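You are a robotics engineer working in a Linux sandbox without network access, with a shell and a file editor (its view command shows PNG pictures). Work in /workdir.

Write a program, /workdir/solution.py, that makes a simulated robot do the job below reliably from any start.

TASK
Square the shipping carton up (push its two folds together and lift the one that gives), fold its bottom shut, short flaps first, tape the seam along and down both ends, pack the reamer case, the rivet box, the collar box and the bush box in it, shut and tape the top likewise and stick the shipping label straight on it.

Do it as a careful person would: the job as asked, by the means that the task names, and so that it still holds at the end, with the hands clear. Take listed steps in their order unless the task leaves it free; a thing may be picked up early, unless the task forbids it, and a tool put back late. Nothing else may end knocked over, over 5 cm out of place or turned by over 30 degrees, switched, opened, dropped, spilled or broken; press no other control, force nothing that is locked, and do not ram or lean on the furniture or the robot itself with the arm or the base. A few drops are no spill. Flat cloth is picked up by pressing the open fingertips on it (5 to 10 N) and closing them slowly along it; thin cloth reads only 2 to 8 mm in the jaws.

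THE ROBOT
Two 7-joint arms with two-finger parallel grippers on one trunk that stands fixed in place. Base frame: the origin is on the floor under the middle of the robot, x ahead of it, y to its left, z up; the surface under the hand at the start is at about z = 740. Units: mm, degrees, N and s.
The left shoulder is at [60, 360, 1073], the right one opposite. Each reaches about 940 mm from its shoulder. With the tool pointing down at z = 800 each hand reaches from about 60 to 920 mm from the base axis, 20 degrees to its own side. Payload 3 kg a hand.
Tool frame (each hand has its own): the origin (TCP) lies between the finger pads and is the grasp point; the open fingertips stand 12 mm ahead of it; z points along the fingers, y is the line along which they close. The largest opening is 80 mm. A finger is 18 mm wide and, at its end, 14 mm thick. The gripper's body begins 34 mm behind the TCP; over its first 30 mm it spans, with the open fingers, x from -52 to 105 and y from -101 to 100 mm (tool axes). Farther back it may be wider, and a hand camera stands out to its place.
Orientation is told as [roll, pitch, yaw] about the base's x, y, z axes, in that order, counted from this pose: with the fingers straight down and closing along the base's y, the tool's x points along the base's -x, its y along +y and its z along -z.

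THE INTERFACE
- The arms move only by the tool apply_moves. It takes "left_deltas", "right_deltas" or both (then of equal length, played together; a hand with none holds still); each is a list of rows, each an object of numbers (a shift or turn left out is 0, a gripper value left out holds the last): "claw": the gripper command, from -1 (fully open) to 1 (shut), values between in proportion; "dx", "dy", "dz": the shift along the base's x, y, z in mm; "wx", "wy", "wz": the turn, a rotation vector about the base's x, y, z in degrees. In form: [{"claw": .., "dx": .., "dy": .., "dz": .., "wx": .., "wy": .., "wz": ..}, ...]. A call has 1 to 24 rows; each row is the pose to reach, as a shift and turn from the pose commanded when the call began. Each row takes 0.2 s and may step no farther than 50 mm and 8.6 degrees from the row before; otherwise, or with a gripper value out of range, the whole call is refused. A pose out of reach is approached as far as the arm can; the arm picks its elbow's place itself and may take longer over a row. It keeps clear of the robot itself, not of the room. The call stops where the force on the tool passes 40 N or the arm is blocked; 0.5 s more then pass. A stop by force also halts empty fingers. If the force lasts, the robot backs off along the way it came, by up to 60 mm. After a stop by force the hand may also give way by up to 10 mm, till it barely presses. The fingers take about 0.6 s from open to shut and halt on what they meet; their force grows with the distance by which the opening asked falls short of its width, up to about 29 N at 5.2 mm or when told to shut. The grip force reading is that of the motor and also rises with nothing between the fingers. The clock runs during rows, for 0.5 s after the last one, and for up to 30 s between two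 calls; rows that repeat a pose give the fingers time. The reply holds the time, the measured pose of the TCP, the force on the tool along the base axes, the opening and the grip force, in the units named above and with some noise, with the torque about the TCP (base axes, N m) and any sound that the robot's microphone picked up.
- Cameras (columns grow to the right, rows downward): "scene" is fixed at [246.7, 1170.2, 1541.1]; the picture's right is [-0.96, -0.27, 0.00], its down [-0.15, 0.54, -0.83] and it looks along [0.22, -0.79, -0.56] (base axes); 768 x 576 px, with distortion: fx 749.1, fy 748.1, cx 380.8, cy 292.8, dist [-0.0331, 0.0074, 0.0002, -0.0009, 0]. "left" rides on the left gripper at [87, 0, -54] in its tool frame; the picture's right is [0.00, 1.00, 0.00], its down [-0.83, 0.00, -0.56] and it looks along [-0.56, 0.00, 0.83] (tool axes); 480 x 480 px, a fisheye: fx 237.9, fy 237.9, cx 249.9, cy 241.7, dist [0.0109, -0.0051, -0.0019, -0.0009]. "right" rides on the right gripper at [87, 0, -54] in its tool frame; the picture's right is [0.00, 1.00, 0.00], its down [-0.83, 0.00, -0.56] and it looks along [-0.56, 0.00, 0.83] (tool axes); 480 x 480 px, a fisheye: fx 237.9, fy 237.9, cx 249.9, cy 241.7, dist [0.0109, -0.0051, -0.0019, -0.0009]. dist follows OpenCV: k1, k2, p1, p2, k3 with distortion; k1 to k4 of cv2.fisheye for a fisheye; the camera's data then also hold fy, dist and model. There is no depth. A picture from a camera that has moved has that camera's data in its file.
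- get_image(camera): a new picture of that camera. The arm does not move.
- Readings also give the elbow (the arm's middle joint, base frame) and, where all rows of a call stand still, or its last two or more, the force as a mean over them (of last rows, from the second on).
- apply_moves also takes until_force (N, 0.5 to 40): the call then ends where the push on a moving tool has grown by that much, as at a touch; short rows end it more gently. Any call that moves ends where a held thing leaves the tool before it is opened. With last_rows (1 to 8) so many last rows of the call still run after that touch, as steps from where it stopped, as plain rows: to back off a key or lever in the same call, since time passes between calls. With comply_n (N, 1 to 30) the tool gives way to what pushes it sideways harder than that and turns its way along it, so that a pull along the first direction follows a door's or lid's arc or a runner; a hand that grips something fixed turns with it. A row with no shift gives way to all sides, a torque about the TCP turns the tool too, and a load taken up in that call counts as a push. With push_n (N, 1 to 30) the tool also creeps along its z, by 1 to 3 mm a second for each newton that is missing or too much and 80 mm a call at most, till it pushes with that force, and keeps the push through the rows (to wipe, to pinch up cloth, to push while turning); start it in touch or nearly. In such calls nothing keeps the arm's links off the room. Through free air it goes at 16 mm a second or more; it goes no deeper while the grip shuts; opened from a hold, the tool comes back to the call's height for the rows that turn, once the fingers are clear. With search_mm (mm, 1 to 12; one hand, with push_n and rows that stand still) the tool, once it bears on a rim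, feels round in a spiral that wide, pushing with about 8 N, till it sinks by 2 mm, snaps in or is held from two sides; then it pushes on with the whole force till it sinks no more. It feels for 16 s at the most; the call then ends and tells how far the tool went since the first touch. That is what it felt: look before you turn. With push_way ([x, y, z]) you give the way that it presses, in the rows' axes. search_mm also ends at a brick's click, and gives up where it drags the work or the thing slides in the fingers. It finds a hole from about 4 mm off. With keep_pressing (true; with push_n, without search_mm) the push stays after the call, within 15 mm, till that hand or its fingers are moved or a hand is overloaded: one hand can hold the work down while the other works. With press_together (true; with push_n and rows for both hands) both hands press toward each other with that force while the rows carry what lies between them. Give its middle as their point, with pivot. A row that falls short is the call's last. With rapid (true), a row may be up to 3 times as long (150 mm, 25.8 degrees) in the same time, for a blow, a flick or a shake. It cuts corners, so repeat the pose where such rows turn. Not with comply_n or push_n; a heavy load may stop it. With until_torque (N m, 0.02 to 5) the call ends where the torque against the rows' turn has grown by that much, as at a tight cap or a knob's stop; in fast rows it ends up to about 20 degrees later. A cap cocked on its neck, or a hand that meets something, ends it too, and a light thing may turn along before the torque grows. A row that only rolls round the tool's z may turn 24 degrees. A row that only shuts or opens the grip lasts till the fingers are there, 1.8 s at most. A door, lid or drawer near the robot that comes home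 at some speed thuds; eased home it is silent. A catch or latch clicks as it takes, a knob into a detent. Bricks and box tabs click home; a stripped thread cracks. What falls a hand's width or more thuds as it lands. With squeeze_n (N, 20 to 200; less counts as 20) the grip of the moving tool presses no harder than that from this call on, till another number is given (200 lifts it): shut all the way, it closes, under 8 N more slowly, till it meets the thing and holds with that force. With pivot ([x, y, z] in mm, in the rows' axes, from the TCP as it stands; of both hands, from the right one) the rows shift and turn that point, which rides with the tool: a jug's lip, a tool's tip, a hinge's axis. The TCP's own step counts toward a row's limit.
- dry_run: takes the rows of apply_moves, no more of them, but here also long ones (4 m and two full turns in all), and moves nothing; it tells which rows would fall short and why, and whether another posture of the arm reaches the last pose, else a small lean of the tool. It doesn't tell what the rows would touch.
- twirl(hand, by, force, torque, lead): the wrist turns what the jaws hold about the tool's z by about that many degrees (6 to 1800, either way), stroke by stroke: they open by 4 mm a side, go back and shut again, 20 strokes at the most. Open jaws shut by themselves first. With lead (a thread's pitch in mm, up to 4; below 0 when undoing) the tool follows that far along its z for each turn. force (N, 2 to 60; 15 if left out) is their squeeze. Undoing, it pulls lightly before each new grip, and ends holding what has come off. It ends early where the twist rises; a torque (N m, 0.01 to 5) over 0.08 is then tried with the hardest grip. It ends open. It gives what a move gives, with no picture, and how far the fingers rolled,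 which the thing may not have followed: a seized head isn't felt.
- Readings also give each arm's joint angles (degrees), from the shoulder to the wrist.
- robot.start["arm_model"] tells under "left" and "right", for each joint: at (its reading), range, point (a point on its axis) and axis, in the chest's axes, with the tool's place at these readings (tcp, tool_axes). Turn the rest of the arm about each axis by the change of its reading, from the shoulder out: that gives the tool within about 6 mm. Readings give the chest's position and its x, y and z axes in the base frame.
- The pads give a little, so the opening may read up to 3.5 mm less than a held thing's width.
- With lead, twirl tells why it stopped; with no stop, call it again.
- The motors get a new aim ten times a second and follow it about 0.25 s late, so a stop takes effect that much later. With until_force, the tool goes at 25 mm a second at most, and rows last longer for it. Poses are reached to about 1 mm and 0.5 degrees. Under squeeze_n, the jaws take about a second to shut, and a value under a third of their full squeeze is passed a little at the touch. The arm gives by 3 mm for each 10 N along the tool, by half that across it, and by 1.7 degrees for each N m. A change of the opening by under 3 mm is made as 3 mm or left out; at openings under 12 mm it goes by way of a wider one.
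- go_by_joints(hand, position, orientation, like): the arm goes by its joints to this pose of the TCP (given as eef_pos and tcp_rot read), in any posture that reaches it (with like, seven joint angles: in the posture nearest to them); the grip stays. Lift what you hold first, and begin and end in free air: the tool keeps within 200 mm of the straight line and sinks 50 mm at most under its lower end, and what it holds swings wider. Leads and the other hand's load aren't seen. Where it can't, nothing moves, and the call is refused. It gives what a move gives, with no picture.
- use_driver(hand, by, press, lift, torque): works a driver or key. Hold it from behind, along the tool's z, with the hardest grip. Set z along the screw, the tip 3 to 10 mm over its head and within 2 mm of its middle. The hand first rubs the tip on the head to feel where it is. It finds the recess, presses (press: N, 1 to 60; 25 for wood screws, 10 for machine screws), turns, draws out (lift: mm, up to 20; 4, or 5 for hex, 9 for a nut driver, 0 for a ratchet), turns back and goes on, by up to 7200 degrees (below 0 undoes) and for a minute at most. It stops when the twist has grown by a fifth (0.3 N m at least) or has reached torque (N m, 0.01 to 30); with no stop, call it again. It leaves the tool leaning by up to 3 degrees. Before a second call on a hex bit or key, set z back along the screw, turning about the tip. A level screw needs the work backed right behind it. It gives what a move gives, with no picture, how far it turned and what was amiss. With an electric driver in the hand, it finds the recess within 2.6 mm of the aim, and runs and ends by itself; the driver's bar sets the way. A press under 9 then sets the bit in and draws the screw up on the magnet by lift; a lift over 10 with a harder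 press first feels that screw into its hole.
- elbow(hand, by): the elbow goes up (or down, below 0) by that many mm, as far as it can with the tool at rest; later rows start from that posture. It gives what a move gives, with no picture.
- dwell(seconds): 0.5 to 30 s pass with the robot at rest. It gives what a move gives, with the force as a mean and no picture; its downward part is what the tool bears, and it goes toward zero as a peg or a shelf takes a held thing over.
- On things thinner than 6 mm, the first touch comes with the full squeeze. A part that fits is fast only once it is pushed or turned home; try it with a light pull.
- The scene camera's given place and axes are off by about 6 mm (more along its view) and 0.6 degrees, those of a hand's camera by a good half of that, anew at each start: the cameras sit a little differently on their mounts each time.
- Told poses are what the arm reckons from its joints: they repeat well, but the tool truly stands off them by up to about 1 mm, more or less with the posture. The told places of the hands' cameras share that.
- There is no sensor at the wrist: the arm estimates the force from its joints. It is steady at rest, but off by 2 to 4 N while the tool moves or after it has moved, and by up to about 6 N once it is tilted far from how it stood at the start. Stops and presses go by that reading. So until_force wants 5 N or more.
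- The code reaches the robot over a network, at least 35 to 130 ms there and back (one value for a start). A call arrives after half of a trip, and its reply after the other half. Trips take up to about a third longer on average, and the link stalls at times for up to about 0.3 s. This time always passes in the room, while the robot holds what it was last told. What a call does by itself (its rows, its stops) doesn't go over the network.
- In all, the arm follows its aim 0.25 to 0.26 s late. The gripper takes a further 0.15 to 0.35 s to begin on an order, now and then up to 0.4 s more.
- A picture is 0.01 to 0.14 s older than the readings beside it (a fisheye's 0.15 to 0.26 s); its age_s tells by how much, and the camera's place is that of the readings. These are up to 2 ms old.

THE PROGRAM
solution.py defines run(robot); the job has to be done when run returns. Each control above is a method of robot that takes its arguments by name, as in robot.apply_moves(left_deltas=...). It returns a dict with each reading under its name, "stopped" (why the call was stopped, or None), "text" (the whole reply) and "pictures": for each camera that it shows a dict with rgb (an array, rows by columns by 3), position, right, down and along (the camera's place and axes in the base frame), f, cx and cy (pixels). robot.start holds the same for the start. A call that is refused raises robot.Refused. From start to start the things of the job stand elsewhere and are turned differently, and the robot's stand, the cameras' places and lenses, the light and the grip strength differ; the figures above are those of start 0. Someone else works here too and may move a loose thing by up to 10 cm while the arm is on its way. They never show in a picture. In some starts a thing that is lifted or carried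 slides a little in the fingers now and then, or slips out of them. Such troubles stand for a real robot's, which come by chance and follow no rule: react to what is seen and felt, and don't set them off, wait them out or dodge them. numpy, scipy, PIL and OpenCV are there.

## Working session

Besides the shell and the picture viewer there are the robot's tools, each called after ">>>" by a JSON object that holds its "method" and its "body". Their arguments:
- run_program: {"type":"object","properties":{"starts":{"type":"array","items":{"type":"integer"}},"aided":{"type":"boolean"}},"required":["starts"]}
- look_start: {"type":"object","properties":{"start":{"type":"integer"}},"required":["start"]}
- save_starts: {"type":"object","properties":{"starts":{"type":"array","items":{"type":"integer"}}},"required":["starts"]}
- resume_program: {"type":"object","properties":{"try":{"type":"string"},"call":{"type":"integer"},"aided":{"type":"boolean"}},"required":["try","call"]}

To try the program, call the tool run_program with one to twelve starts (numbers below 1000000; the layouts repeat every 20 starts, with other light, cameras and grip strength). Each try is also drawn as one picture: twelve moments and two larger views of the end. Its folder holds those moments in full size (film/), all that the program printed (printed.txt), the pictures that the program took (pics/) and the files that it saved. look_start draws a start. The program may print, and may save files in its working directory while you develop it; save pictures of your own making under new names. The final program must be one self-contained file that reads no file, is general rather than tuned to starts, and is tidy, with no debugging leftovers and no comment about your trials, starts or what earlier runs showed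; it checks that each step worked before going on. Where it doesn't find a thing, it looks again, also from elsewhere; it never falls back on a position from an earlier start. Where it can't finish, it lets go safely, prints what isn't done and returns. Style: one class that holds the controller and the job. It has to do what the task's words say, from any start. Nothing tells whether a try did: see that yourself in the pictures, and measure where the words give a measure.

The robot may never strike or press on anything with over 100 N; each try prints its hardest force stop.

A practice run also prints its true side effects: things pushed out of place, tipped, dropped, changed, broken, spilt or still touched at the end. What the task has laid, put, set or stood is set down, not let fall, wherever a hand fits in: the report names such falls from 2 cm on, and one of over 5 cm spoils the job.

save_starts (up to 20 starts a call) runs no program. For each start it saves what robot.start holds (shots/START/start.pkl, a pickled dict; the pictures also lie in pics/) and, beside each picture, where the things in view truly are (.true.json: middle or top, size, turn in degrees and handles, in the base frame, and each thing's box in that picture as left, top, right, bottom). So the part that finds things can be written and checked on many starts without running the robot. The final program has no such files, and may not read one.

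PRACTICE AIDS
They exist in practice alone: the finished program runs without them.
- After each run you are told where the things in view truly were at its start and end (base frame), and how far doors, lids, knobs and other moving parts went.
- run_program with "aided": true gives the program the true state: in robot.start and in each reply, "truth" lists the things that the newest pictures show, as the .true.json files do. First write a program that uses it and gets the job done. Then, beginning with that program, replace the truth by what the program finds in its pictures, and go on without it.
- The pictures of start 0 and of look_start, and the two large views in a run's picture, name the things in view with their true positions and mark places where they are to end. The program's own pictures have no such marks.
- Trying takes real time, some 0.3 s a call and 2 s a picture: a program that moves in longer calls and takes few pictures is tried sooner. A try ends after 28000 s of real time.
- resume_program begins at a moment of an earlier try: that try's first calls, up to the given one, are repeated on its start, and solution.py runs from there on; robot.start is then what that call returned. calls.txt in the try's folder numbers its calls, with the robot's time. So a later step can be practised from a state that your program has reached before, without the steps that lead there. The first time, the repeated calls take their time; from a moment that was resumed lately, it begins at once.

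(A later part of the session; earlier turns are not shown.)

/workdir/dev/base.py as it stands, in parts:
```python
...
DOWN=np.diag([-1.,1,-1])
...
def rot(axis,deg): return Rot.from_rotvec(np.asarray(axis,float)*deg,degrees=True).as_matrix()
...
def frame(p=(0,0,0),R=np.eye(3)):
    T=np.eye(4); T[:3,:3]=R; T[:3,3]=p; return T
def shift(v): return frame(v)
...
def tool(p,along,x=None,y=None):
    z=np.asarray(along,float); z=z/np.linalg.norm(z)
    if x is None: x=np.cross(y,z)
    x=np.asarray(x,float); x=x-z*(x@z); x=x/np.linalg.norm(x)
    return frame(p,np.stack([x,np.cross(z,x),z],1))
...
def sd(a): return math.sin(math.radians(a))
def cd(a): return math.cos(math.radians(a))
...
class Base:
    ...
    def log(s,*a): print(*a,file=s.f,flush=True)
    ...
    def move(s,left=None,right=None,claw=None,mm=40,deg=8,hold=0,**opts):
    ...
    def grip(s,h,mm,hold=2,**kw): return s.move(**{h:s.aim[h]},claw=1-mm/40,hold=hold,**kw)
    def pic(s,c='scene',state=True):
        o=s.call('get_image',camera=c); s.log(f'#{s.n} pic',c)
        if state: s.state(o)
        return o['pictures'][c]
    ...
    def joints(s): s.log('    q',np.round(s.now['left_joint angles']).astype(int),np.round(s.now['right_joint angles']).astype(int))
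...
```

View /workdir/start0/pics/000_scene.png

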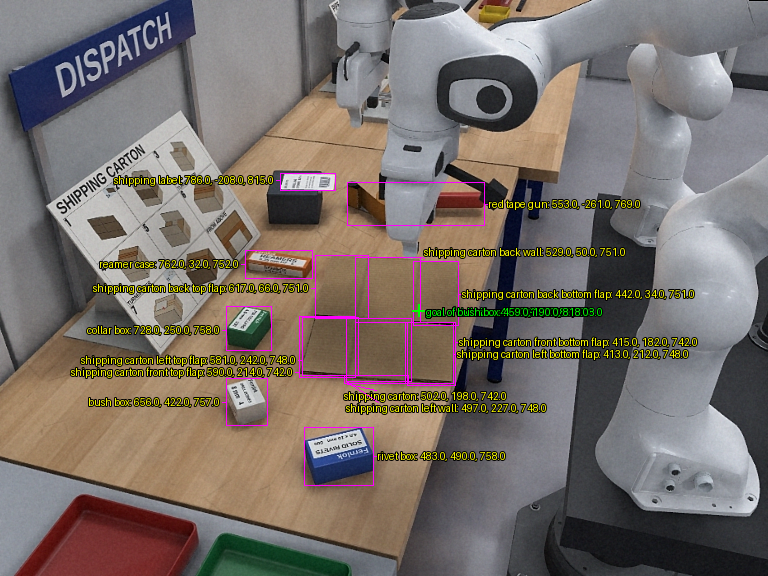

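```bash
cd /workdir; ls dev; cat dev/mk.sh; cat dev/f1.py; cat runs/021_start16/solution.py | sed -n '/^def poke/,$p'; ls runs/022_start16 runs/022_start16/pics; cat shots/16/pics/*scene.true.json | head -150 | tr -d ' \n'
```

```text
base.py
cam.py
e1.py
e2.py
f1.py
f2.py
f3.py
j.py
k.py
kin.py
mk.sh
mont.py
s1.py
s2.py
s3.py
s4.py
t.py
#!/bin/bash
cd /workdir/dev; cat base.py "$@" > ../solution.py; python3 -m py_compile ../solution.py
def tipon(p,n,R):
    """pose with rotation R whose fingertip end touches the plane (p,n) about p"""
    c=np.asarray(p,float)+n*9*abs(n@R[:,0])
    return frame(c-12*R[:,2],R)
class Job(Base):
    def rel(s,F,h,v): return shift(F[:3,:3]@np.array(v,float))@s.aim[h]
    def short(s,K,b,rho=28,tau=65,off=0):
        out=[]
        for e in(-1,1):
            o=np.array([e,0,0.]); u=Z*cd(b)-o*sd(b); n=o*cd(b)+Z*sd(b)
            R=tool([0,0,0],-(o*sd(tau)+Z*cd(tau)),x=o*cd(tau)-Z*sd(tau))[:3,:3]
            out.append(K@tipon(105*o+47*Z+rho*u+(3+off)*n,n,R))
        return out
    def both(s,ps,**k):
        l,r=zip(*ps); return s.move(left=l,right=r,**k)
def run(robot):
    s=Job(robot); K=frame([504,-42,866],rot(Z,-90))
    s.both([s.short(K,0,off=25)],claw=-.5)
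    s.both([s.short(K,0,off=3)],mm=12)
    for b,t in((45,0),(75,0),(90,0),(90,5),(105,0),(105,15)):
        s.both([s.short(K,a) for a in np.linspace(0,b,8)],hold=1); s.pic('left')
        if t: s.call('dwell',seconds=t)
        s.both([s.short(K,a) for a in np.linspace(b,0,8)],hold=1); s.pic('scene')
    s.call('dwell',seconds=10); s.pic('scene')
def poke(p,n,up,alpha):
    n=np.asarray(n,float); up=np.asarray(up,float)
    z=-(n*cd(alpha)+up*sd(alpha)); x=n*sd(alpha)-up*cd(alpha)
    return tool(np.asarray(p,float)-12*z+9*x,z,x=x)
class Job(Base):
    def flip(s,K,size,hp,yp,r0,to,yaw,opening=60,alpha=45):
        """K: centre frame, x across the pinch, z up; size: (y,z) half extents"""
        def hands(T,off):
            up=np.array([0,sd(r0),cd(r0)])
            return [T@poke([e*(108+off),yp,hp],[e,0,0],up,alpha) for e in(-1,1)]
        s.both([hands(K,30)],claw=1-opening/40)
        s.both([hands(K,3)],mm=10)
        s.both([hands(K,-4)],mm=2,hold=2)
        path=[]
        for a in range(0,91,6):
            hz=size[1]*cd(a)+size[0]*sd(a); p=K[:3,3]+(np.array([*to,0])-K[:3,3])*a/90; p[2]=TABLE+hz+10
            path.append(frame(p,rot(Z,yaw*a/90)@K[:3,:3])@turn(X,-a))
        s.both([hands(T,-4) for T in path],mm=15,hold=1)
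        E=shift([0,0,-9.5])@path[-1]
        s.both([hands(E,-4)],mm=4,hold=1)
        s.both([hands(E,30)],mm=8); s.joints()
    def flap(s,K,o,b,rho,tau,off=0,inner=False):
        """pose on the flap whose wall faces o, folded by b"""
        o=np.array(o,float); hinge=o*(105 if o[0] else 75)+Z*(47 if o[0] else 51)
        u=Z*cd(b)-o*sd(b); n=o*cd(b)+Z*sd(b); x=o*cd(tau)-Z*sd(tau); z=-(o*sd(tau)+Z*cd(tau))
        if inner:
            if b+tau>0: p=hinge+75*u-off*x+(75-rho)*z-9*x
            elif b+tau>-90: p=hinge+rho*u-off*n-9*x
            else: p=hinge+(rho-18)*u-off*n+9*x
        elif b+tau<0: p=hinge+75*u+3*n+off*x+(75-rho)*z+9*x
        elif b+tau<90: p=hinge+rho*u+(3+off)*n+9*x
        else: p=hinge+(rho-18)*u+(3+off)*n-9*x
        return K@tool(p-12*z,z,x=x)
    def tube(s,z=866):
        s.pic('scene')
        w=[s.T[n]['centre'] for n in('left wall','right wall')]
        d=np.subtract(w[1],w[0]); return frame([*np.mean(w,0)[:2],z],rot(Z,math.degrees(math.atan2(d[1],d[0]))))
@guard
def run(s):
    K=frame([504,-42,866],rot(Z,-90))
    s.both([(s.rel(K,'left',[-30,0,60]),s.rel(K,'right',[30,0,60])),(frame([500,260,1060],rpy(0,0,-90)),frame([560,-150,1060],rpy(0,0,90)))])
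    G=lambda K,dz: K@tool([0,76.5,113+dz],-Z,x=X)
    s.move(right=[G(K,50),G(K,0)],claw=0); s.grip('right',0,hold=4)
    K2=frame([510,-20,866],rot(Z,-180))
    s.move(right=[G(blend(K,K2,a),1) for a in np.linspace(0,1,13)],mm=20,hold=1); s.pic('scene')
    s.grip('right',30); s.move(right=G(K2,50)); K=K2; s.joints(); s.pic('scene')
    LONG=lambda *a,**k: [s.flap(K,o,*a,**k) for o in(-Y,Y)]
    s.both([lift(LONG(0,55,35,-40,True),60),lift(LONG(0,55,35,6,True),35),LONG(0,55,35,6,True)],claw=-.5); s.pic('scene'); s.joints()
    s.both([LONG(b,55,35,0,True) for b in np.linspace(0,-90,10)],hold=15); s.pic('left'); s.joints()
    s.both([LONG(b,55,35,0,True) for b in np.linspace(-90,-30,4)]+[lift(LONG(-30,55,35,-20,True),50),lift(LONG(-30,55,35,-80,True),80)]); s.pic('scene')
    def S(e,b,pre=0):
        o=X*e; u=Z*cd(b)-o*sd(b); n=o*cd(b)+Z*sd(b); h=o*105+Z*47
        p=h+75*u+n*min(3,1.5+b/10) if b<=90 else h+56*u+3*n-14*o
        if b<=90: p=p+o*5*(b/90)
        return K@tool(p+Z*(12-pre),-Z,x=Y)
    for e in(-1,1):
        s.move(right=[S(e,0,-40),S(e,0,-5)],claw=1)
        s.move(right=[S(e,0,2)]+[S(e,b,3) for b in (5,10,20,30)],mm=4); s.pic('scene')
        s.move(right=[S(e,b,1) for b in np.linspace(40,110,8)],hold=1); s.pic('right')
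        for b in (120,130,138,146):
            st=s.move(right=S(e,b),mm=4,hold=1,until_force=15); s.pic('right')
            if st: break
        s.call('dwell',seconds=8)
        s.move(right=[S(e,b) for b in np.linspace(b-10,70,5)]+[S(e,70,-80)]); s.pic('scene'); s.pic('right')
runs/022_start16:
calls.txt
film
film.png
log.txt
pics
printed.txt
solution.py

runs/022_start16/pics:
054_scene.json
054_scene.png
057_scene.json
057_scene.png
060_scene.json
060_scene.png
061_left.json
061_left.png
062_right.json
062_right.png
{"time_s":0.0,"things":[{"name":"shippingcarton","centre":[502.0,-30.0,742.0],"size":[210.0,101.0,4.0],"yaw":-90.0,"tilt":0,"foot_top_z":[740.0,743.0]},{"name":"reamercase","centre":[722.0,-3.0,752.0],"size":[125.0,40.0,24.0],"yaw":-104.0,"tilt":0,"foot_top_z":[740.0,764.0],"box":[392,147,467,199]},{"name":"shippingcartoninside","top":[457.0,-30.0,818.0],"size":[198.0,138.0],"yaw":-90.0},{"name":"rivetbox","centre":[564.0,312.0,758.0],"size":[85.0,55.0,36.0],"yaw":-18.0,"tilt":0,"foot_top_z":[740.0,776.0],"box":[204,196,260,257]},{"name":"collarbox","centre":[654.0,226.0,758.0],"size":[70.0,50.0,36.0],"yaw":-5.0,"tilt":0,"foot_top_z":[740.0,776.0],"box":[272,161,313,211]},{"name":"bushbox","centre":[416.0,327.0,757.0],"size":[60.0,45.0,34.0],"yaw":-97.0,"tilt":0,"foot_top_z":[740.0,774.0],"box":[181,290,228,328]},{"name":"shippinglabel","centre":[727.0,-385.0,815.0],"size":[76.0,114.0,0.0],"yaw":-90.0,"tilt":0,"foot_top_z":[814.0,816.0]},{"name":"shippingcartonbacktopflap","centre":[591.0,-180.0,751.0],"handles":[[621.0,-180.0,751.0]],"moves":"turns","axis":[0.0,1.0,0.0],"pivot":[553.0,-180.0,751.0],"now":0.0,"shut_open":[90.0,0.0],"box":[456,231,579,294]},{"name":"labelfeeder","centre":[753.0,-385.0,777.0],"size":[120.0,118.0,75.0],"yaw":-90.0,"tilt":0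,"foot_top_z":[740.0,815.0],"box":[607,188,614,219]},{"name":"shippingcartonbackwall","centre":[502.0,-180.0,751.0],"moves":"turns","axis":[-1.0,0.0,0.0],"pivot":[502.0,-285.0,749.0],"now":178.0,"shut_open":[90.0,0.0],"box":[443,273,576,355]},{"name":"redtray","centre":[647.0,600.0,757.0],"size":[175.0,175.0,35.0],"yaw":-90.0,"tilt":0,"foot_top_z":[740.0,775.0]},{"name":"redtapegun","centre":[511.0,-475.0,769.0],"size":[307.0,125.0,58.0],"yaw":0.0,"tilt":0,"foot_top_z":[740.0,798.0],"handles":[[417.0,-492.0,769.0]],"box":[645,259,740,434]},{"name":"greentray","centre":[442.0,603.0,757.0],"size":[175.0,175.0,35.0],"yaw":-90.0,"tilt":0,"foot_top_z":[740.0,775.0],"box":[3,207,104,324]},{"name":"shippingcartonbackbottomflap","centre":[413.0,-180.0,751.0],"handles":[[383.0,-214.0,751.0]],"moves":"turns","axis":[0.0,-1.0,0.0],"pivot":[451.0,-180.0,751.0],"now":0.0,"shut_open":[90.0,0.0],"box":[438,332,565,399]},{"name":"shippingcartonfronttopflap","centre":[591.0,-30.0,742.0],"handles":[[621.0,-30.0,742.0]],"moves":"turns","axis":[0.0,-1.0,0.0],"pivot":[553.0,-30.0,742.0],"now":0.0,"shut_open":[90.0,0.0],"box":[377,218,462,274]},{"name":"leaflet","centre":[881.0,-35.0,873.0],"size":[420.0,193.0,265.0],"yaw":-90.0,"tilt":0,"foot_top_z":[740.0,1005.0],"box":[336,-5,636,166]}]}
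```

```bash
cd /workdir; ls pics | head -50; ls runs/021_start16/pics | head -80; ./lg 021 250
```

```text
035_left.json
035_left.png
041_scene.json
041_scene.png
044_scene.json
044_scene.png
046_scene.json
046_scene.png
050_left.json
050_left.png
052_scene.json
052_scene.png
056_scene.json
056_scene.png
058_right.json
058_right.png
060_right.json
060_right.png
063_right.json
063_right.png
065_right.json
065_right.png
067_right.json
067_right.png
071_scene.json
071_scene.png
072_right.json
072_right.png
075_scene.json
075_scene.png
077_scene.json
077_scene.png
078_left.json
078_left.png
079_right.json
079_right.png
#1 t=71.0 (1.5s) L [500 260 1060] [0 0 -90] F[1.9, -0.4, 1.4] o60.0 R [559 -150 1060] [0 0 90] F[-1.5, 0.1, -0.9] o60.0 
#2 t=72.6 (0.9s) R [581 -42 979] [0 0 90] F[0.3, 1.0, -0.1] o40.0 
#3 t=74.6 (2.0s) R [581 -42 979] [0 0 90] F[-0.3, 0.9, -0.3] o3.2 
#4 t=78.0 (5.3s) R [510 -97 980] [0 0 0] F[0.0, 0.2, -1.1] o3.2 
 Bt=0.2 Bw=92.1 carton [515.0, 57.0, 867.0] yaw -180.0 tilt 90 fbf=0.0 ftf=0.6 lbf=0.0 ltf=0.0 lw=87.9 rbf=-0.0 rtf=0.1 rw=87.9
#6 t=79.7 (1.0s) R [510 -97 980] [0 0 0] F[0.1, 0.1, -0.5] o30.2 
#7 t=80.7 (0.5s) R [510 -97 1029] [0 0 0] F[-0.6, 0.0, -1.1] o30.2 
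 q [-86 52 112 134 -48 79 -40] [120 32 -96 125 36 64 4]
 Bt=0.2 Bw=92.4 carton [515.0, 57.0, 866.0] yaw -180.0 tilt 90 fbf=0.0 ftf=0.6 lbf=0.0 ltf=0.0 lw=87.6 rbf=-0.0 rtf=0.1 rw=87.6
#9 t=84.3 (1.9s) L [509 38 994] [0 -35 -90] F[0.6, -0.1, 0.7] o60.0 R [510 -77 995] [0 -35 90] F[-0.2, 0.4, 0.2] o60.2 
 Bb=-0.6 Bt=0.2 Bw=92.4 carton [515.0, 57.0, 866.0] yaw -180.0 tilt 90 fbf=0.0 ftf=0.6 lbf=0.0 ltf=0.0 lw=87.6 rbf=-0.0 rtf=0.1 rw=87.6
 q [-57 62 89 133 -53 38 -28] [136 2 -110 136 54 42 -105]
#11 t=89.8 (4.2s) L [510 110 934] [0 -35 -90] F[-0.2, 0.4, 5.5] o60.2 R [510 -150 934] [0 -35 90] F[1.1, -0.2, 3.2] o60.3 
#12 t=90.6 (1.1s) L [510 110 934] [0 -35 -90] F[-0.2, 0.5, 5.5] o60.2 R [510 -150 934] [0 -35 90] F[1.0, -0.2, 3.2] o60.3 
 Bb=-90.4 Bt=0.4 Bw=91.9 carton [515.0, 57.0, 866.0] yaw -180.0 tilt 90 fbf=-89.6 ftf=0.4 lbf=0.0 ltf=0.0 lw=88.1 rbf=-0.0 rtf=0.1 rw=88.1
 q [-66 66 83 139 -57 36 -35] [134 -6 -115 141 52 36 -115]
#14 t=93.0 (2.0s) L [510 146 1015] [0 -35 -90] F[0.5, 0.1, 0.5] o60.0 R [510 -186 1014] [0 -35 90] F[-0.1, 0.9, -1.2] o60.2 
 Bb=-50.8 Bt=0.5 Bw=92.5 carton [515.0, 57.0, 866.0] yaw -180.0 tilt 90 fbf=-50.4 ftf=0.4 lbf=0.0 lw=87.5 rbf=-0.0 rw=87.5
#16 t=95.1 (1.3s) R [616 -18 1006] [0 0 90] F[0.1, 0.0, -0.2] o0.0 
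#17 t=98.5 (2.2s) R [581 -20 992] [0 0 90] F[0.0, 1.3, 7.3] o0.0 
 Bb=-50.8 Bt=1.0 Bw=92.5 carton [515.0, 56.0, 866.0] yaw -180.0 tilt 90 fbf=-50.3 ftf=-0.1 lbf=27.8 ltf=0.0 lw=87.5 rbf=-0.0 rw=87.5
#19 t=101.0 (1.7s) R [547 -20 908] [0 0 90] F[-0.1, -0.1, 2.7] o0.0 
 Bb=-50.7 Bw=92.5 carton [521.0, 54.0, 866.0] yaw -180.0 tilt 90 fbf=-50.2 ftf=0.4 lbf=105.9 ltf=0.0 lw=87.5 rbf=-0.0 rw=87.5
#21 t=102.6 (1.0s) R [551 -20 901] [0 0 90] F[-0.5, -0.2, 3.0] o0.0 
 Bb=-50.7 Bw=92.6 carton [522.0, 54.0, 866.0] yaw -180.0 tilt 90 fbf=-50.2 ftf=0.5 lbf=113.1 ltf=0.0 lw=87.4 rbf=-0.0 rw=87.4
#23 t=104.1 (1.0s) R [556 -20 892] [0 0 90] F[-1.8, -0.8, 2.3] o0.0 
 Bb=-50.7 Bt=1.2 Bw=92.8 carton [524.0, 54.0, 866.0] yaw -180.0 tilt 90 fbf=-50.2 ftf=0.6 lbf=121.2 ltf=0.0 lw=87.2 rw=87.2
#25 t=105.4 (0.9s) R [561 -20 887] [0 0 90] F[0.3, -0.1, 3.2] o0.0 
 Bb=-50.7 Bt=0.8 Bw=92.9 carton [526.0, 54.0, 866.0] yaw -180.0 tilt 90 fbf=-50.2 ftf=0.8 lbf=126.6 ltf=0.0 lw=87.1 rw=87.1
#27 t=106.7 (0.9s) R [567 -20 882] [0 0 90] F[-0.1, 1.0, 1.6] o0.0 
 Bb=-51.5 Bt=0.9 Bw=93.4 carton [528.0, 54.0, 866.0] yaw -180.0 tilt 90 fbf=-50.2 ftf=0.8 lbf=131.7 ltf=0.0 lw=86.6 rw=86.6
#29 t=115.4 (5.6s) L [510 146 1015] [0 -35 -90] F[1.1, 0.3, -0.6] o60.0 R [567 -20 882] [0 0 90] F[-0.5, 1.1, 2.0] o0.0 
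#30 t=117.4 (2.0s) R [549 -20 1033] [0 0 90] F[-0.4, -0.8, -1.3] o0.0 
 Bb=-50.8 Bw=92.6 carton [528.0, 54.0, 866.0] yaw 180.0 tilt 90 fbf=-50.1 ftf=0.8 lbf=79.2 ltf=0.0 lw=87.4 rbf=-0.0 rw=87.4
 Bb=-50.8 Bw=92.6 carton [528.0, 54.0, 866.0] yaw 180.0 tilt 90 fbf=-50.1 ftf=0.8 lbf=79.2 ltf=0.0 lw=87.4 rbf=-0.0 rw=87.4
#33 t=119.2 (0.9s) R [403 -20 1006] [0 0 90] F[-0.3, -0.1, 0.1] o0.0 
#34 t=122.7 (2.0s) R [438 -20 989] [0 0 90] F[-1.0, -0.6, 0.8] o0.0 
 Bb=-50.6 Bt=0.6 Bw=93.9 carton [562.0, 54.0, 866.0] yaw -179.0 tilt 90 fbf=-50.0 ftf=1.2 lbf=78.9 rbf=1.8 rtf=0.1 rw=86.1
#36 t=124.7 (1.3s) R [479 -16 954] [-2 0 90] F[-0.7, 0.2, 3.9] o0.0 stopped in row 7 (right hand): the force on the tool passed its limit at 46 N (the readings are from after the stop); the commanded pose is now the measured one stops so far: 1, the 
HALT stopped in row 7 (right hand): the force on the tool passed its limit at 46 N (the readings are from after the stop); the commanded pose is now the measured one
 q [-76 67 97 139 -49 48 -38] [145 -32 -102 126 -41 53 -22]
 Bb=-50.5 Bt=-1.3 Bw=95.6 carton [610.0, 56.0, 866.0] yaw 180.0 tilt 90 fbf=-50.0 ftf=1.4 lbf=78.6 rbf=9.1 rtf=0.1 rw=84.4
 Bb=-50.5 Bt=-1.3 Bw=95.6 carton [610.0, 56.0, 866.0] yaw 180.0 tilt 90 fbf=-50.0 ftf=1.4 lbf=78.6 rbf=9.1 rtf=0.1 rw=84.4
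 Bb=-50.5 Bt=-1.3 Bw=95.6 carton [610.0, 56.0, 866.0] yaw 180.0 tilt 90 fbf=-50.0 ftf=1.4 lbf=78.6 rbf=9.1 rtf=0.1 rw=84.4
```

View /workdir/runs/022_start16/film.png

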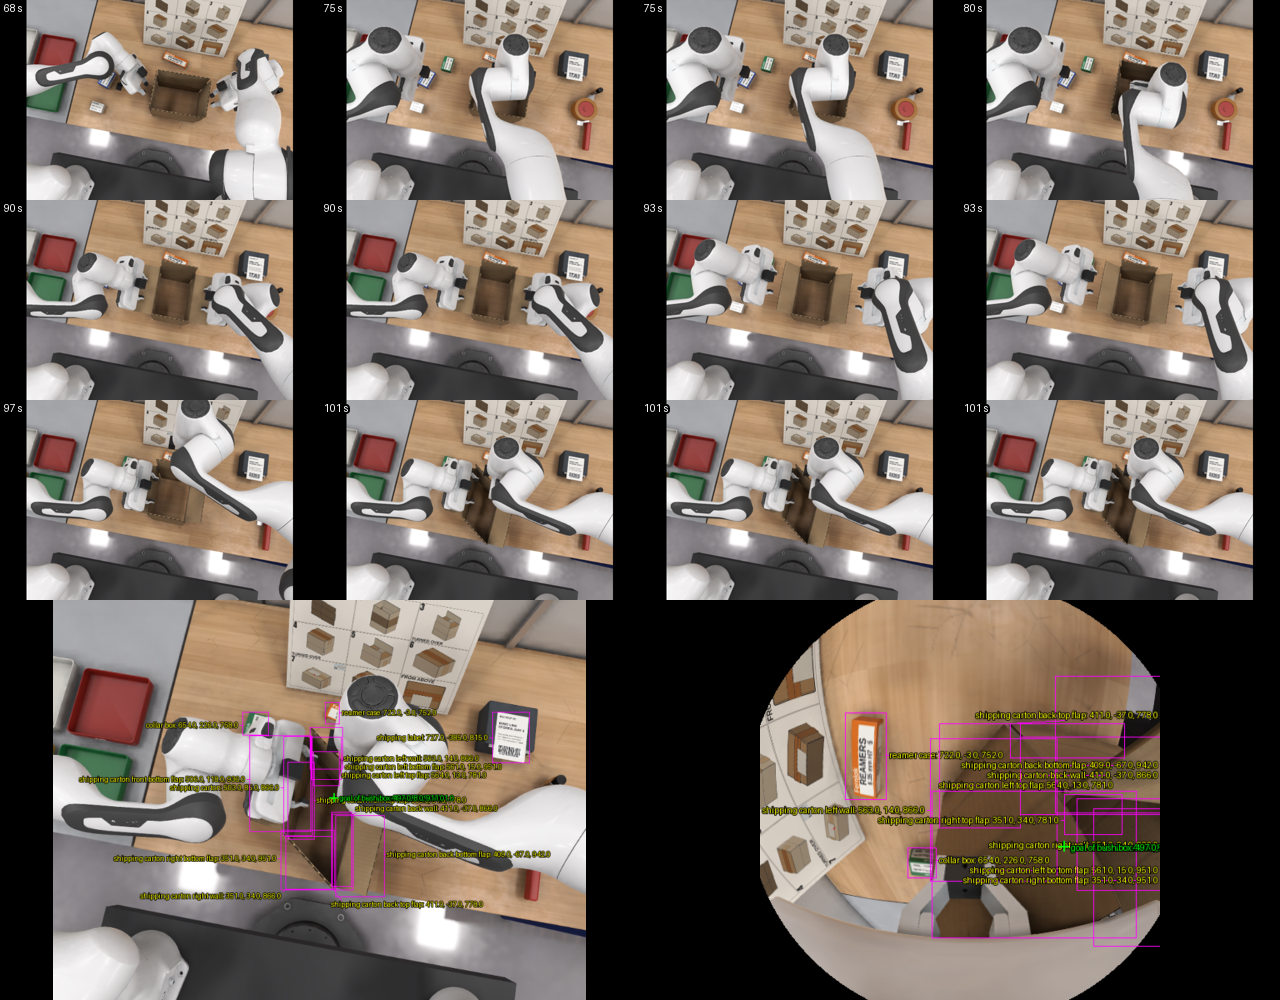

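```bash
cd /workdir; for r in 002 003 004; do echo $r; ls runs/${r}_start16/pics | grep png | tr '\n' ' '; echo; done; ls /tmp/*.png /workdir/dev/*.png 2>/dev/null | head -50; cat dev/kin.py dev/cam.py dev/mont.py; cat dev/e1.py | head -60
```

```text
002
000_left.png 000_right.png 000_scene.png 002_right.png 004_right.png 007_right.png 010_right.png 014_right.png 018_left.png 019_scene.png 
003
000_left.png 000_right.png 000_scene.png 003_left.png 004_right.png 011_right.png 014_scene.png 016_scene.png 018_scene.png 020_scene.png 022_scene.png 024_scene.png 025_left.png 026_right.png 
004
000_left.png 000_right.png 000_scene.png 006_right.png 008_right.png 011_right.png 013_right.png 015_right.png 017_right.png 020_right.png 022_right.png 024_right.png 028_right.png 031_right.png 033_right.png 035_right.png 
/tmp/a.png
/tmp/b.png
/tmp/c.png
/tmp/m.png
/tmp/m0.png
/tmp/m1.png
from base import *
class Arm:
    def __init__(s,h):
        st=pickle.load(open('/workdir/shots/16/start.pkl','rb')); m=st['arm_model'][h]
        s.at=np.array(m['at']); s.rng=np.array(m['range']); s.P=np.array(m['point'])+[0,0,1073]; s.A=np.array(m['axis']); s.A/=np.linalg.norm(s.A,axis=1)[:,None]
        s.T0=frame(np.array(m['tcp'])+[0,0,1073],Rot.from_matrix(np.array(m['tool_axes']).T).as_matrix())
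    def fk(s,q):
        T=np.eye(4); P=[];A=[]
        for i in range(7):
            P.append(at(T,s.P[i])); A.append(T[:3,:3]@s.A[i]); T=T@turn(s.A[i],q[i]-s.at[i],s.P[i])
        return T@s.T0,np.array(P),np.array(A)
    def ik(s,G,q,n=60):
        q=np.array(q,float); mid=s.rng.mean(1); half=(s.rng[:,1]-s.rng[:,0])/2
        for it in range(n):
            T,P,A=s.fk(q); d,w=gap(T,G); e=np.r_[d/300,np.radians(w)]
            J=np.vstack([np.cross(A,T[:3,3]-P).T/300,A.T]); Ji=J.T@np.linalg.inv(J@J.T+1e-3*np.eye(6))
            u=(q-mid)/half; g=-np.sign(u)*np.abs(u)**5*.3; g[2]-=.1*u[2]
            dq=Ji@e+(np.eye(7)-Ji@J)@g*(it<n-5)
            dq*=min(1,.3/(np.abs(dq).max()+1e-9)); q=np.clip(q+np.degrees(dq),s.rng[:,0],s.rng[:,1])
        T,P,A=s.fk(q); d,w=gap(T,G)
        return q,np.linalg.norm(d),np.linalg.norm(w),P
    def follow(s,Gs,q=None):
        q=s.at if q is None else q; out=[]
        for G in Gs:
            T=s.fk(q)[0]; d,w=gap(T,G); k=int(max(np.linalg.norm(d)/60,np.linalg.norm(w)/15))+1
            for j in range(k): q,e,r,P=s.ik(blend(T,G,(j+1)/k),q,8 if j<k-1 else 20)
            out.append((q,e,r,P))
        return out
    def margin(s,q): m=np.minimum(q-s.rng[:,0],s.rng[:,1]-q); return int(m.argmin())+1,m.min()
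import numpy as np, json, cv2
from PIL import Image
def load(path):
    c=json.load(open(path.replace('.png','.json')))
    for k in ('position','right','down','along','dist'): c[k]=np.array(c[k],float)
    c['rgb']=np.array(Image.open(path).convert('RGB')); return c
def project(c,P):
    P=np.asarray(P,float)-c['position']
    x,y,z=P@c['right'],P@c['down'],P@c['along']; k=c['dist']
    if c['model']=='fisheye':
        r=np.hypot(x,y)+1e-9; t=np.arctan2(r,z); t2=t*t
        d=t*(1+t2*(k[0]+t2*(k[1]+t2*(k[2]+t2*k[3]))))/r
        u,v=x*d,y*d
    else:
        x,y=x/z,y/z; r2=x*x+y*y; g=1+r2*(k[0]+r2*(k[1]+r2*k[4]))
        u=x*g+2*k[2]*x*y+k[3]*(r2+2*x*x); v=y*g+k[2]*(r2+2*y*y)+2*k[3]*x*y
    return np.stack([c['f']*u+c['cx'],c['fy']*v+c['cy']],-1)
def ray(c,uv):
    uv=np.asarray(uv,float).reshape(-1,1,2); K=np.array([[c['f'],0,c['cx']],[0,c['fy'],c['cy']],[0,0,1]])
    n=(cv2.fisheye.undistortPoints(uv,K,c['dist']) if c['model']=='fisheye' else cv2.undistortPoints(uv,K,c['dist'])).reshape(-1,2)
    d=n[:,:1]*c['right']+n[:,1:]*c['down']+c['along']
    return d/np.linalg.norm(d,axis=1,keepdims=True)
def plane(c,o,ex,ey,w,h,s):
    """picture of the plane through o; columns along ex, rows along ey; s px per mm"""
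    a=(np.arange(int(w*s))+.5)/s-w/2; b=(np.arange(int(h*s))+.5)/s-h/2
    P=np.array(o,float)+a[None,:,None]*np.array(ex,float)+b[:,None,None]*np.array(ey,float)
    m=project(c,P).astype(np.float32)
    return cv2.remap(c['rgb'],m[...,0],m[...,1],cv2.INTER_CUBIC)
def grid(im,o2,w,h,s,sx=1,sy=1,step=10):
    im=im.copy()
    for v in range(int(np.ceil((o2[0]-w/2)/step))*step,int(o2[0]+w/2),step):
        x=int(round((sx*(v-o2[0])+w/2)*s)); im[:,x:x+1]=(im[:,x:x+1]*.6+np.array([0,255,255])*.4); 
        if v%(2*step)==0: cv2.putText(im,str(v),(x-14,12),0,.4,(255,255,0))
    for v in range(int(np.ceil((o2[1]-h/2)/step))*step,int(o2[1]+h/2),step):
        y=int(round((sy*(v-o2[1])+h/2)*s)); im[y:y+1]=(im[y:y+1]*.6+np.array([0,255,255])*.4)
        if v%(2*step)==0: cv2.putText(im,str(v),(0,y+4),0,.4,(255,255,0))
    return im
import sys
from PIL import Image, ImageDraw
# usage: mont.py out cols size files...
out,cols,size=sys.argv[1],int(sys.argv[2]),int(sys.argv[3]); fs=sys.argv[4:]
ims=[]
for f in fs:
    im=Image.open(f).convert('RGB'); k=size/im.width
    im=im.resize((size,int(im.height*k)),Image.LANCZOS)
    ImageDraw.Draw(im).text((4,4),f.split('/')[-1],fill=(255,255,0))
    ims.append(im)
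h=max(i.height for i in ims)
W=Image.new('RGB',(cols*size,h*((len(ims)+cols-1)//cols)))
for i,im in enumerate(ims): W.paste(im,((i%cols)*size,(i//cols)*h))
W.save(out)
def run(robot):
    s=Job(robot); c=s.T['shipping carton']
    F=frame([*c['centre'][:2],TABLE],rot(Z,c['yaw']))
    s.square(F)
```

```bash
cd /workdir; python3 dev/mont.py /tmp/m.png 3 520 runs/002_start16/pics/{002,004,007,010,014}_right.png runs/002_start16/pics/018_left.png
```

```text
(no output)
```

View /tmp/m.png

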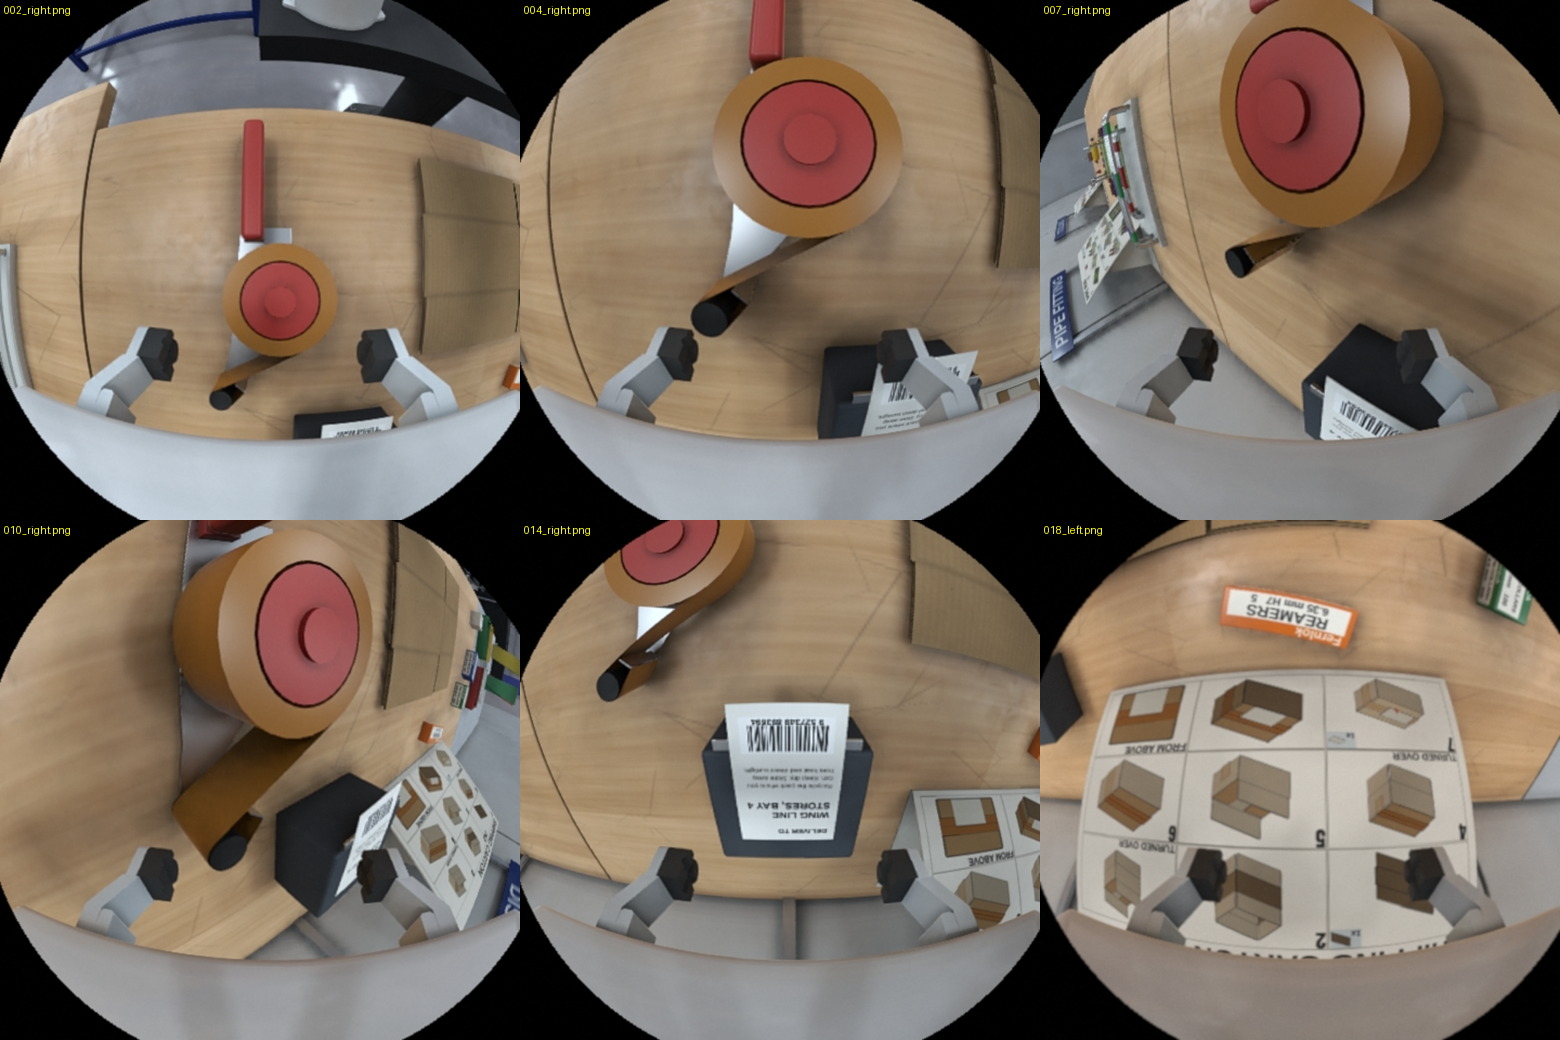

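```bash
cd /workdir; python3 -c "
from PIL import Image
d='runs/002_start16/pics/'
cs=[('004_right',(150,200,290,340)),('010_right',(140,200,280,340)),('014_right',(60,60,200,200)),('007_right',(150,150,290,290))]
W=Image.new('RGB',(1400,1400))
for i,(n,b) in enumerate(cs):
    im=Image.open(d+n+'.png').convert('RGB').crop(b).resize((700,700),Image.BICUBIC).point(lambda v:int(255*(v/255)**.6))
    W.paste(im,((i%2)*700,(i//2)*700))
W.resize((1100,1100)).save('/tmp/m.png')"
```

```text
(no output)
```

View /tmp/m.png

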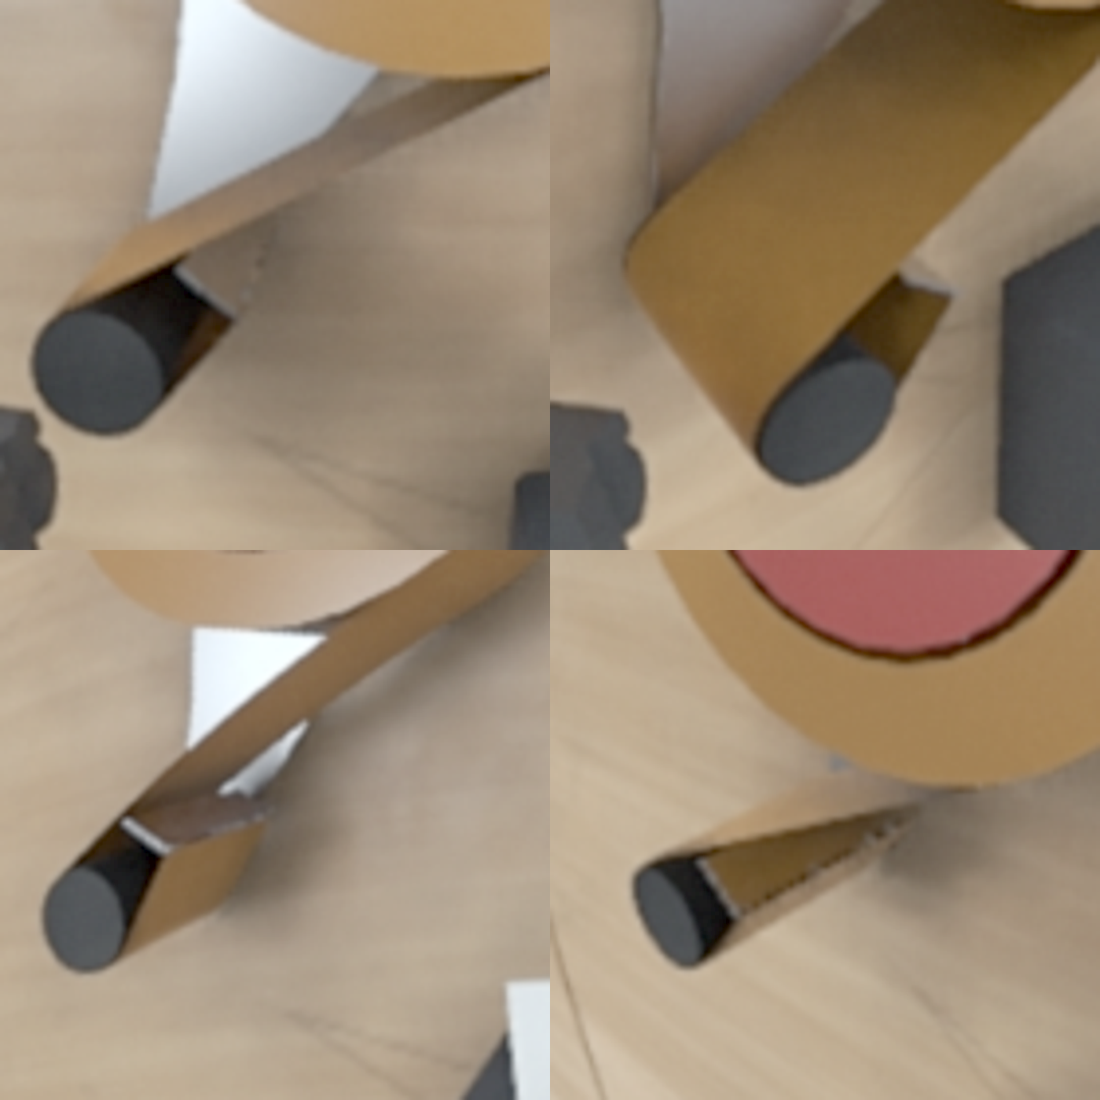

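```bash
cd /workdir/dev; cat > t.py <<'EOF'
class Job(Base): pass
ROLLER=np.array([236,-34,0.])
def gunpose(p,phi):
    """gun frame with roller centre at p; phi=0 upright, >0 handle toward the robot"""
    x=np.array([sd(phi),0,-cd(phi)]); z=-Y; R=np.stack([x,np.cross(z,x),z],1)
    return frame(np.asarray(p,float)-R@ROLLER,R)
@guard
def run(s):
    g=s.T['red tape gun']; G=frame(g['handles'][0],rot(Z,g['yaw']))
    H=tool([45,0,0],-Z,x=-X)
    s.move(left=frame([330,200,900],tool([0,0,0],[.5,-.6,-.6],x=Z)[:3,:3]),right=[frame([500,-400,1000],DOWN),shift([0,0,80])@G@H],claw=-.3); s.joints()
    s.move(right=G@H,mm=15); s.pic('right')
    s.grip('right',0,hold=5); s.log(s.now['right_grip_force'])
    s.move(right=shift([0,0,30])@G@H,mm=5,hold=3); s.pic('right')
    s.move(right=shift([0,0,150])@G@H,mm=20,hold=3); s.pic('right'); s.pic('scene')
    U=gunpose([560,-250,850],0)
    s.move(right=U@H,mm=20,deg=6,hold=3); s.pic('right'); s.joints(); s.pic('scene')
    s.move(right=gunpose([580,-100,790],0)@H,hold=3); s.pic('right'); s.pic('left')
    s.move(right=gunpose([580,-100,750],0)@H,mm=3,until_force=8); s.pic('right'); s.pic('left')
    s.log(s.now['text'])
EOF
./mk.sh t.py
```

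```text
(no output)
```

>>> {"method": "run_program", "body": {"starts": [16], "aided": true}}

```text
start 16: the program ran to its end; ended at 4 s after 4 calls; force stops 0; side effects: none; picture: runs/023_start16/film.png
truly, at the start (base frame, mm): shipping carton middle [502.0, -30.0, 742.0], turned -90.0 degrees; reamer case middle [722.0, -3.0, 752.0], turned -104.0 degrees; shipping carton inside top [457.0, -30.0, 818.0], turned -90.0 degrees; rivet box middle [564.0, 312.0, 758.0], turned -18.0 degrees; collar box middle [654.0, 226.0, 758.0], turned -5.0 degrees; bush box middle [416.0, 327.0, 757.0], turned -97.0 degrees; shipping label middle [727.0, -385.0, 815.0], turned -90.0 degrees; shipping carton back top flap middle [591.0, -180.0, 751.0], turned to 0.0 degrees (shut 90.0, open 0.0); label feeder middle [753.0, -385.0, 777.0], turned -90.0 degrees; shipping carton back wall middle [502.0, -180.0, 751.0], turned to 178.0 degrees (shut 90.0, open 0.0); red tray middle [647.0, 600.0, 757.0], turned -90.0 degrees; red tape gun middle [511.0, -475.0, 769.0], turned 0.0 degrees; green tray middle [442.0, 603.0, 757.0], turned -90.0 degrees; shipping carton back bottom flap middle [413.0, -180.0, 751.0], turned to 0.0 degrees (shut 90.0, open 0.0); shipping carton front top flap middle [591.0, -30.0, 742.0], turned to 0.0 degrees (shut 90.0, open 0.0); leaflet middle [881.0, -35.0, 873.0], turned -90.0 degrees
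truly, at the end (base frame, mm): shipping carton middle [502.0, -30.0, 742.0], turned -90.0 degrees; reamer case middle [722.0, -3.0, 752.0], turned -104.0 degrees; shipping carton inside top [457.0, -30.0, 818.0], turned -90.0 degrees; rivet box middle [564.0, 312.0, 758.0], turned -18.0 degrees; collar box middle [654.0, 226.0, 758.0], turned -5.0 degrees; bush box middle [416.0, 327.0, 757.0], turned -97.0 degrees; shipping label middle [727.0, -385.0, 815.0], turned -90.0 degrees; red tape gun middle [511.0, -475.0, 769.0], turned 0.0 degrees; shipping carton left bottom flap middle [417.0, 0.0, 748.0], turned to 0.0 degrees (shut 90.0, open 0.0); shipping carton front bottom flap middle [413.0, -30.0, 742.0], turned to 0.0 degrees (shut 90.0, open 0.0); shipping carton left wall middle [502.0, 0.0, 748.0], turned to 2.0 degrees (shut 90.0, open 0.0); shipping carton right wall middle [502.0, -210.0, 744.0], turned to 2.0 degrees (shut 90.0, open 0.0); shipping carton right bottom flap middle [417.0, -210.0, 744.0], turned to -0.0 degrees (shut 90.0, open 0.0); shipping carton back wall middle [502.0, -180.0, 751.0], turned to 178.0 degrees (shut 90.0, open 0.0); label feeder middle [753.0, -385.0, 777.0], turned -90.0 degrees; shipping carton back bottom flap middle [413.0, -180.0, 751.0], turned to 0.0 degrees (shut 90.0, open 0.0)
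truly, parts that move: shipping carton back top flap turns from 90 (shut) to 0 (open) degrees: 0 at the start, 0 to 0 on the way, 0 at the end; shipping carton back wall turns from 90 (shut) to 0 (open) degrees: 178 at the start, 178 to 178 on the way, 178 at the end; shipping carton back bottom flap turns from 90 (shut) to 0 (open) degrees: 0 at the start, 0 to 0 on the way, 0 at the end; shipping carton front top flap turns from 90 (shut) to 0 (open) degrees: 0 at the start, 0 to 0 on the way, 0 at the end; shipping carton left bottom flap turns from 90 (shut) to 0 (open) degrees: 0 at the start, 0 to 0 on the way, 0 at the end; shipping carton front bottom flap turns from 90 (shut) to 0 (open) degrees: 0 at the start, 0 to 0 on the way, 0 at the end; shipping carton left wall turns from 90 (shut) to 0 (open) degrees: 2 at the start, 2 to 2 on the way, 2 at the end; shipping carton left top flap turns from 90 (shut) to 0 (open) degrees: 0 at the start, 0 to 0 on the way, 0 at the end
```

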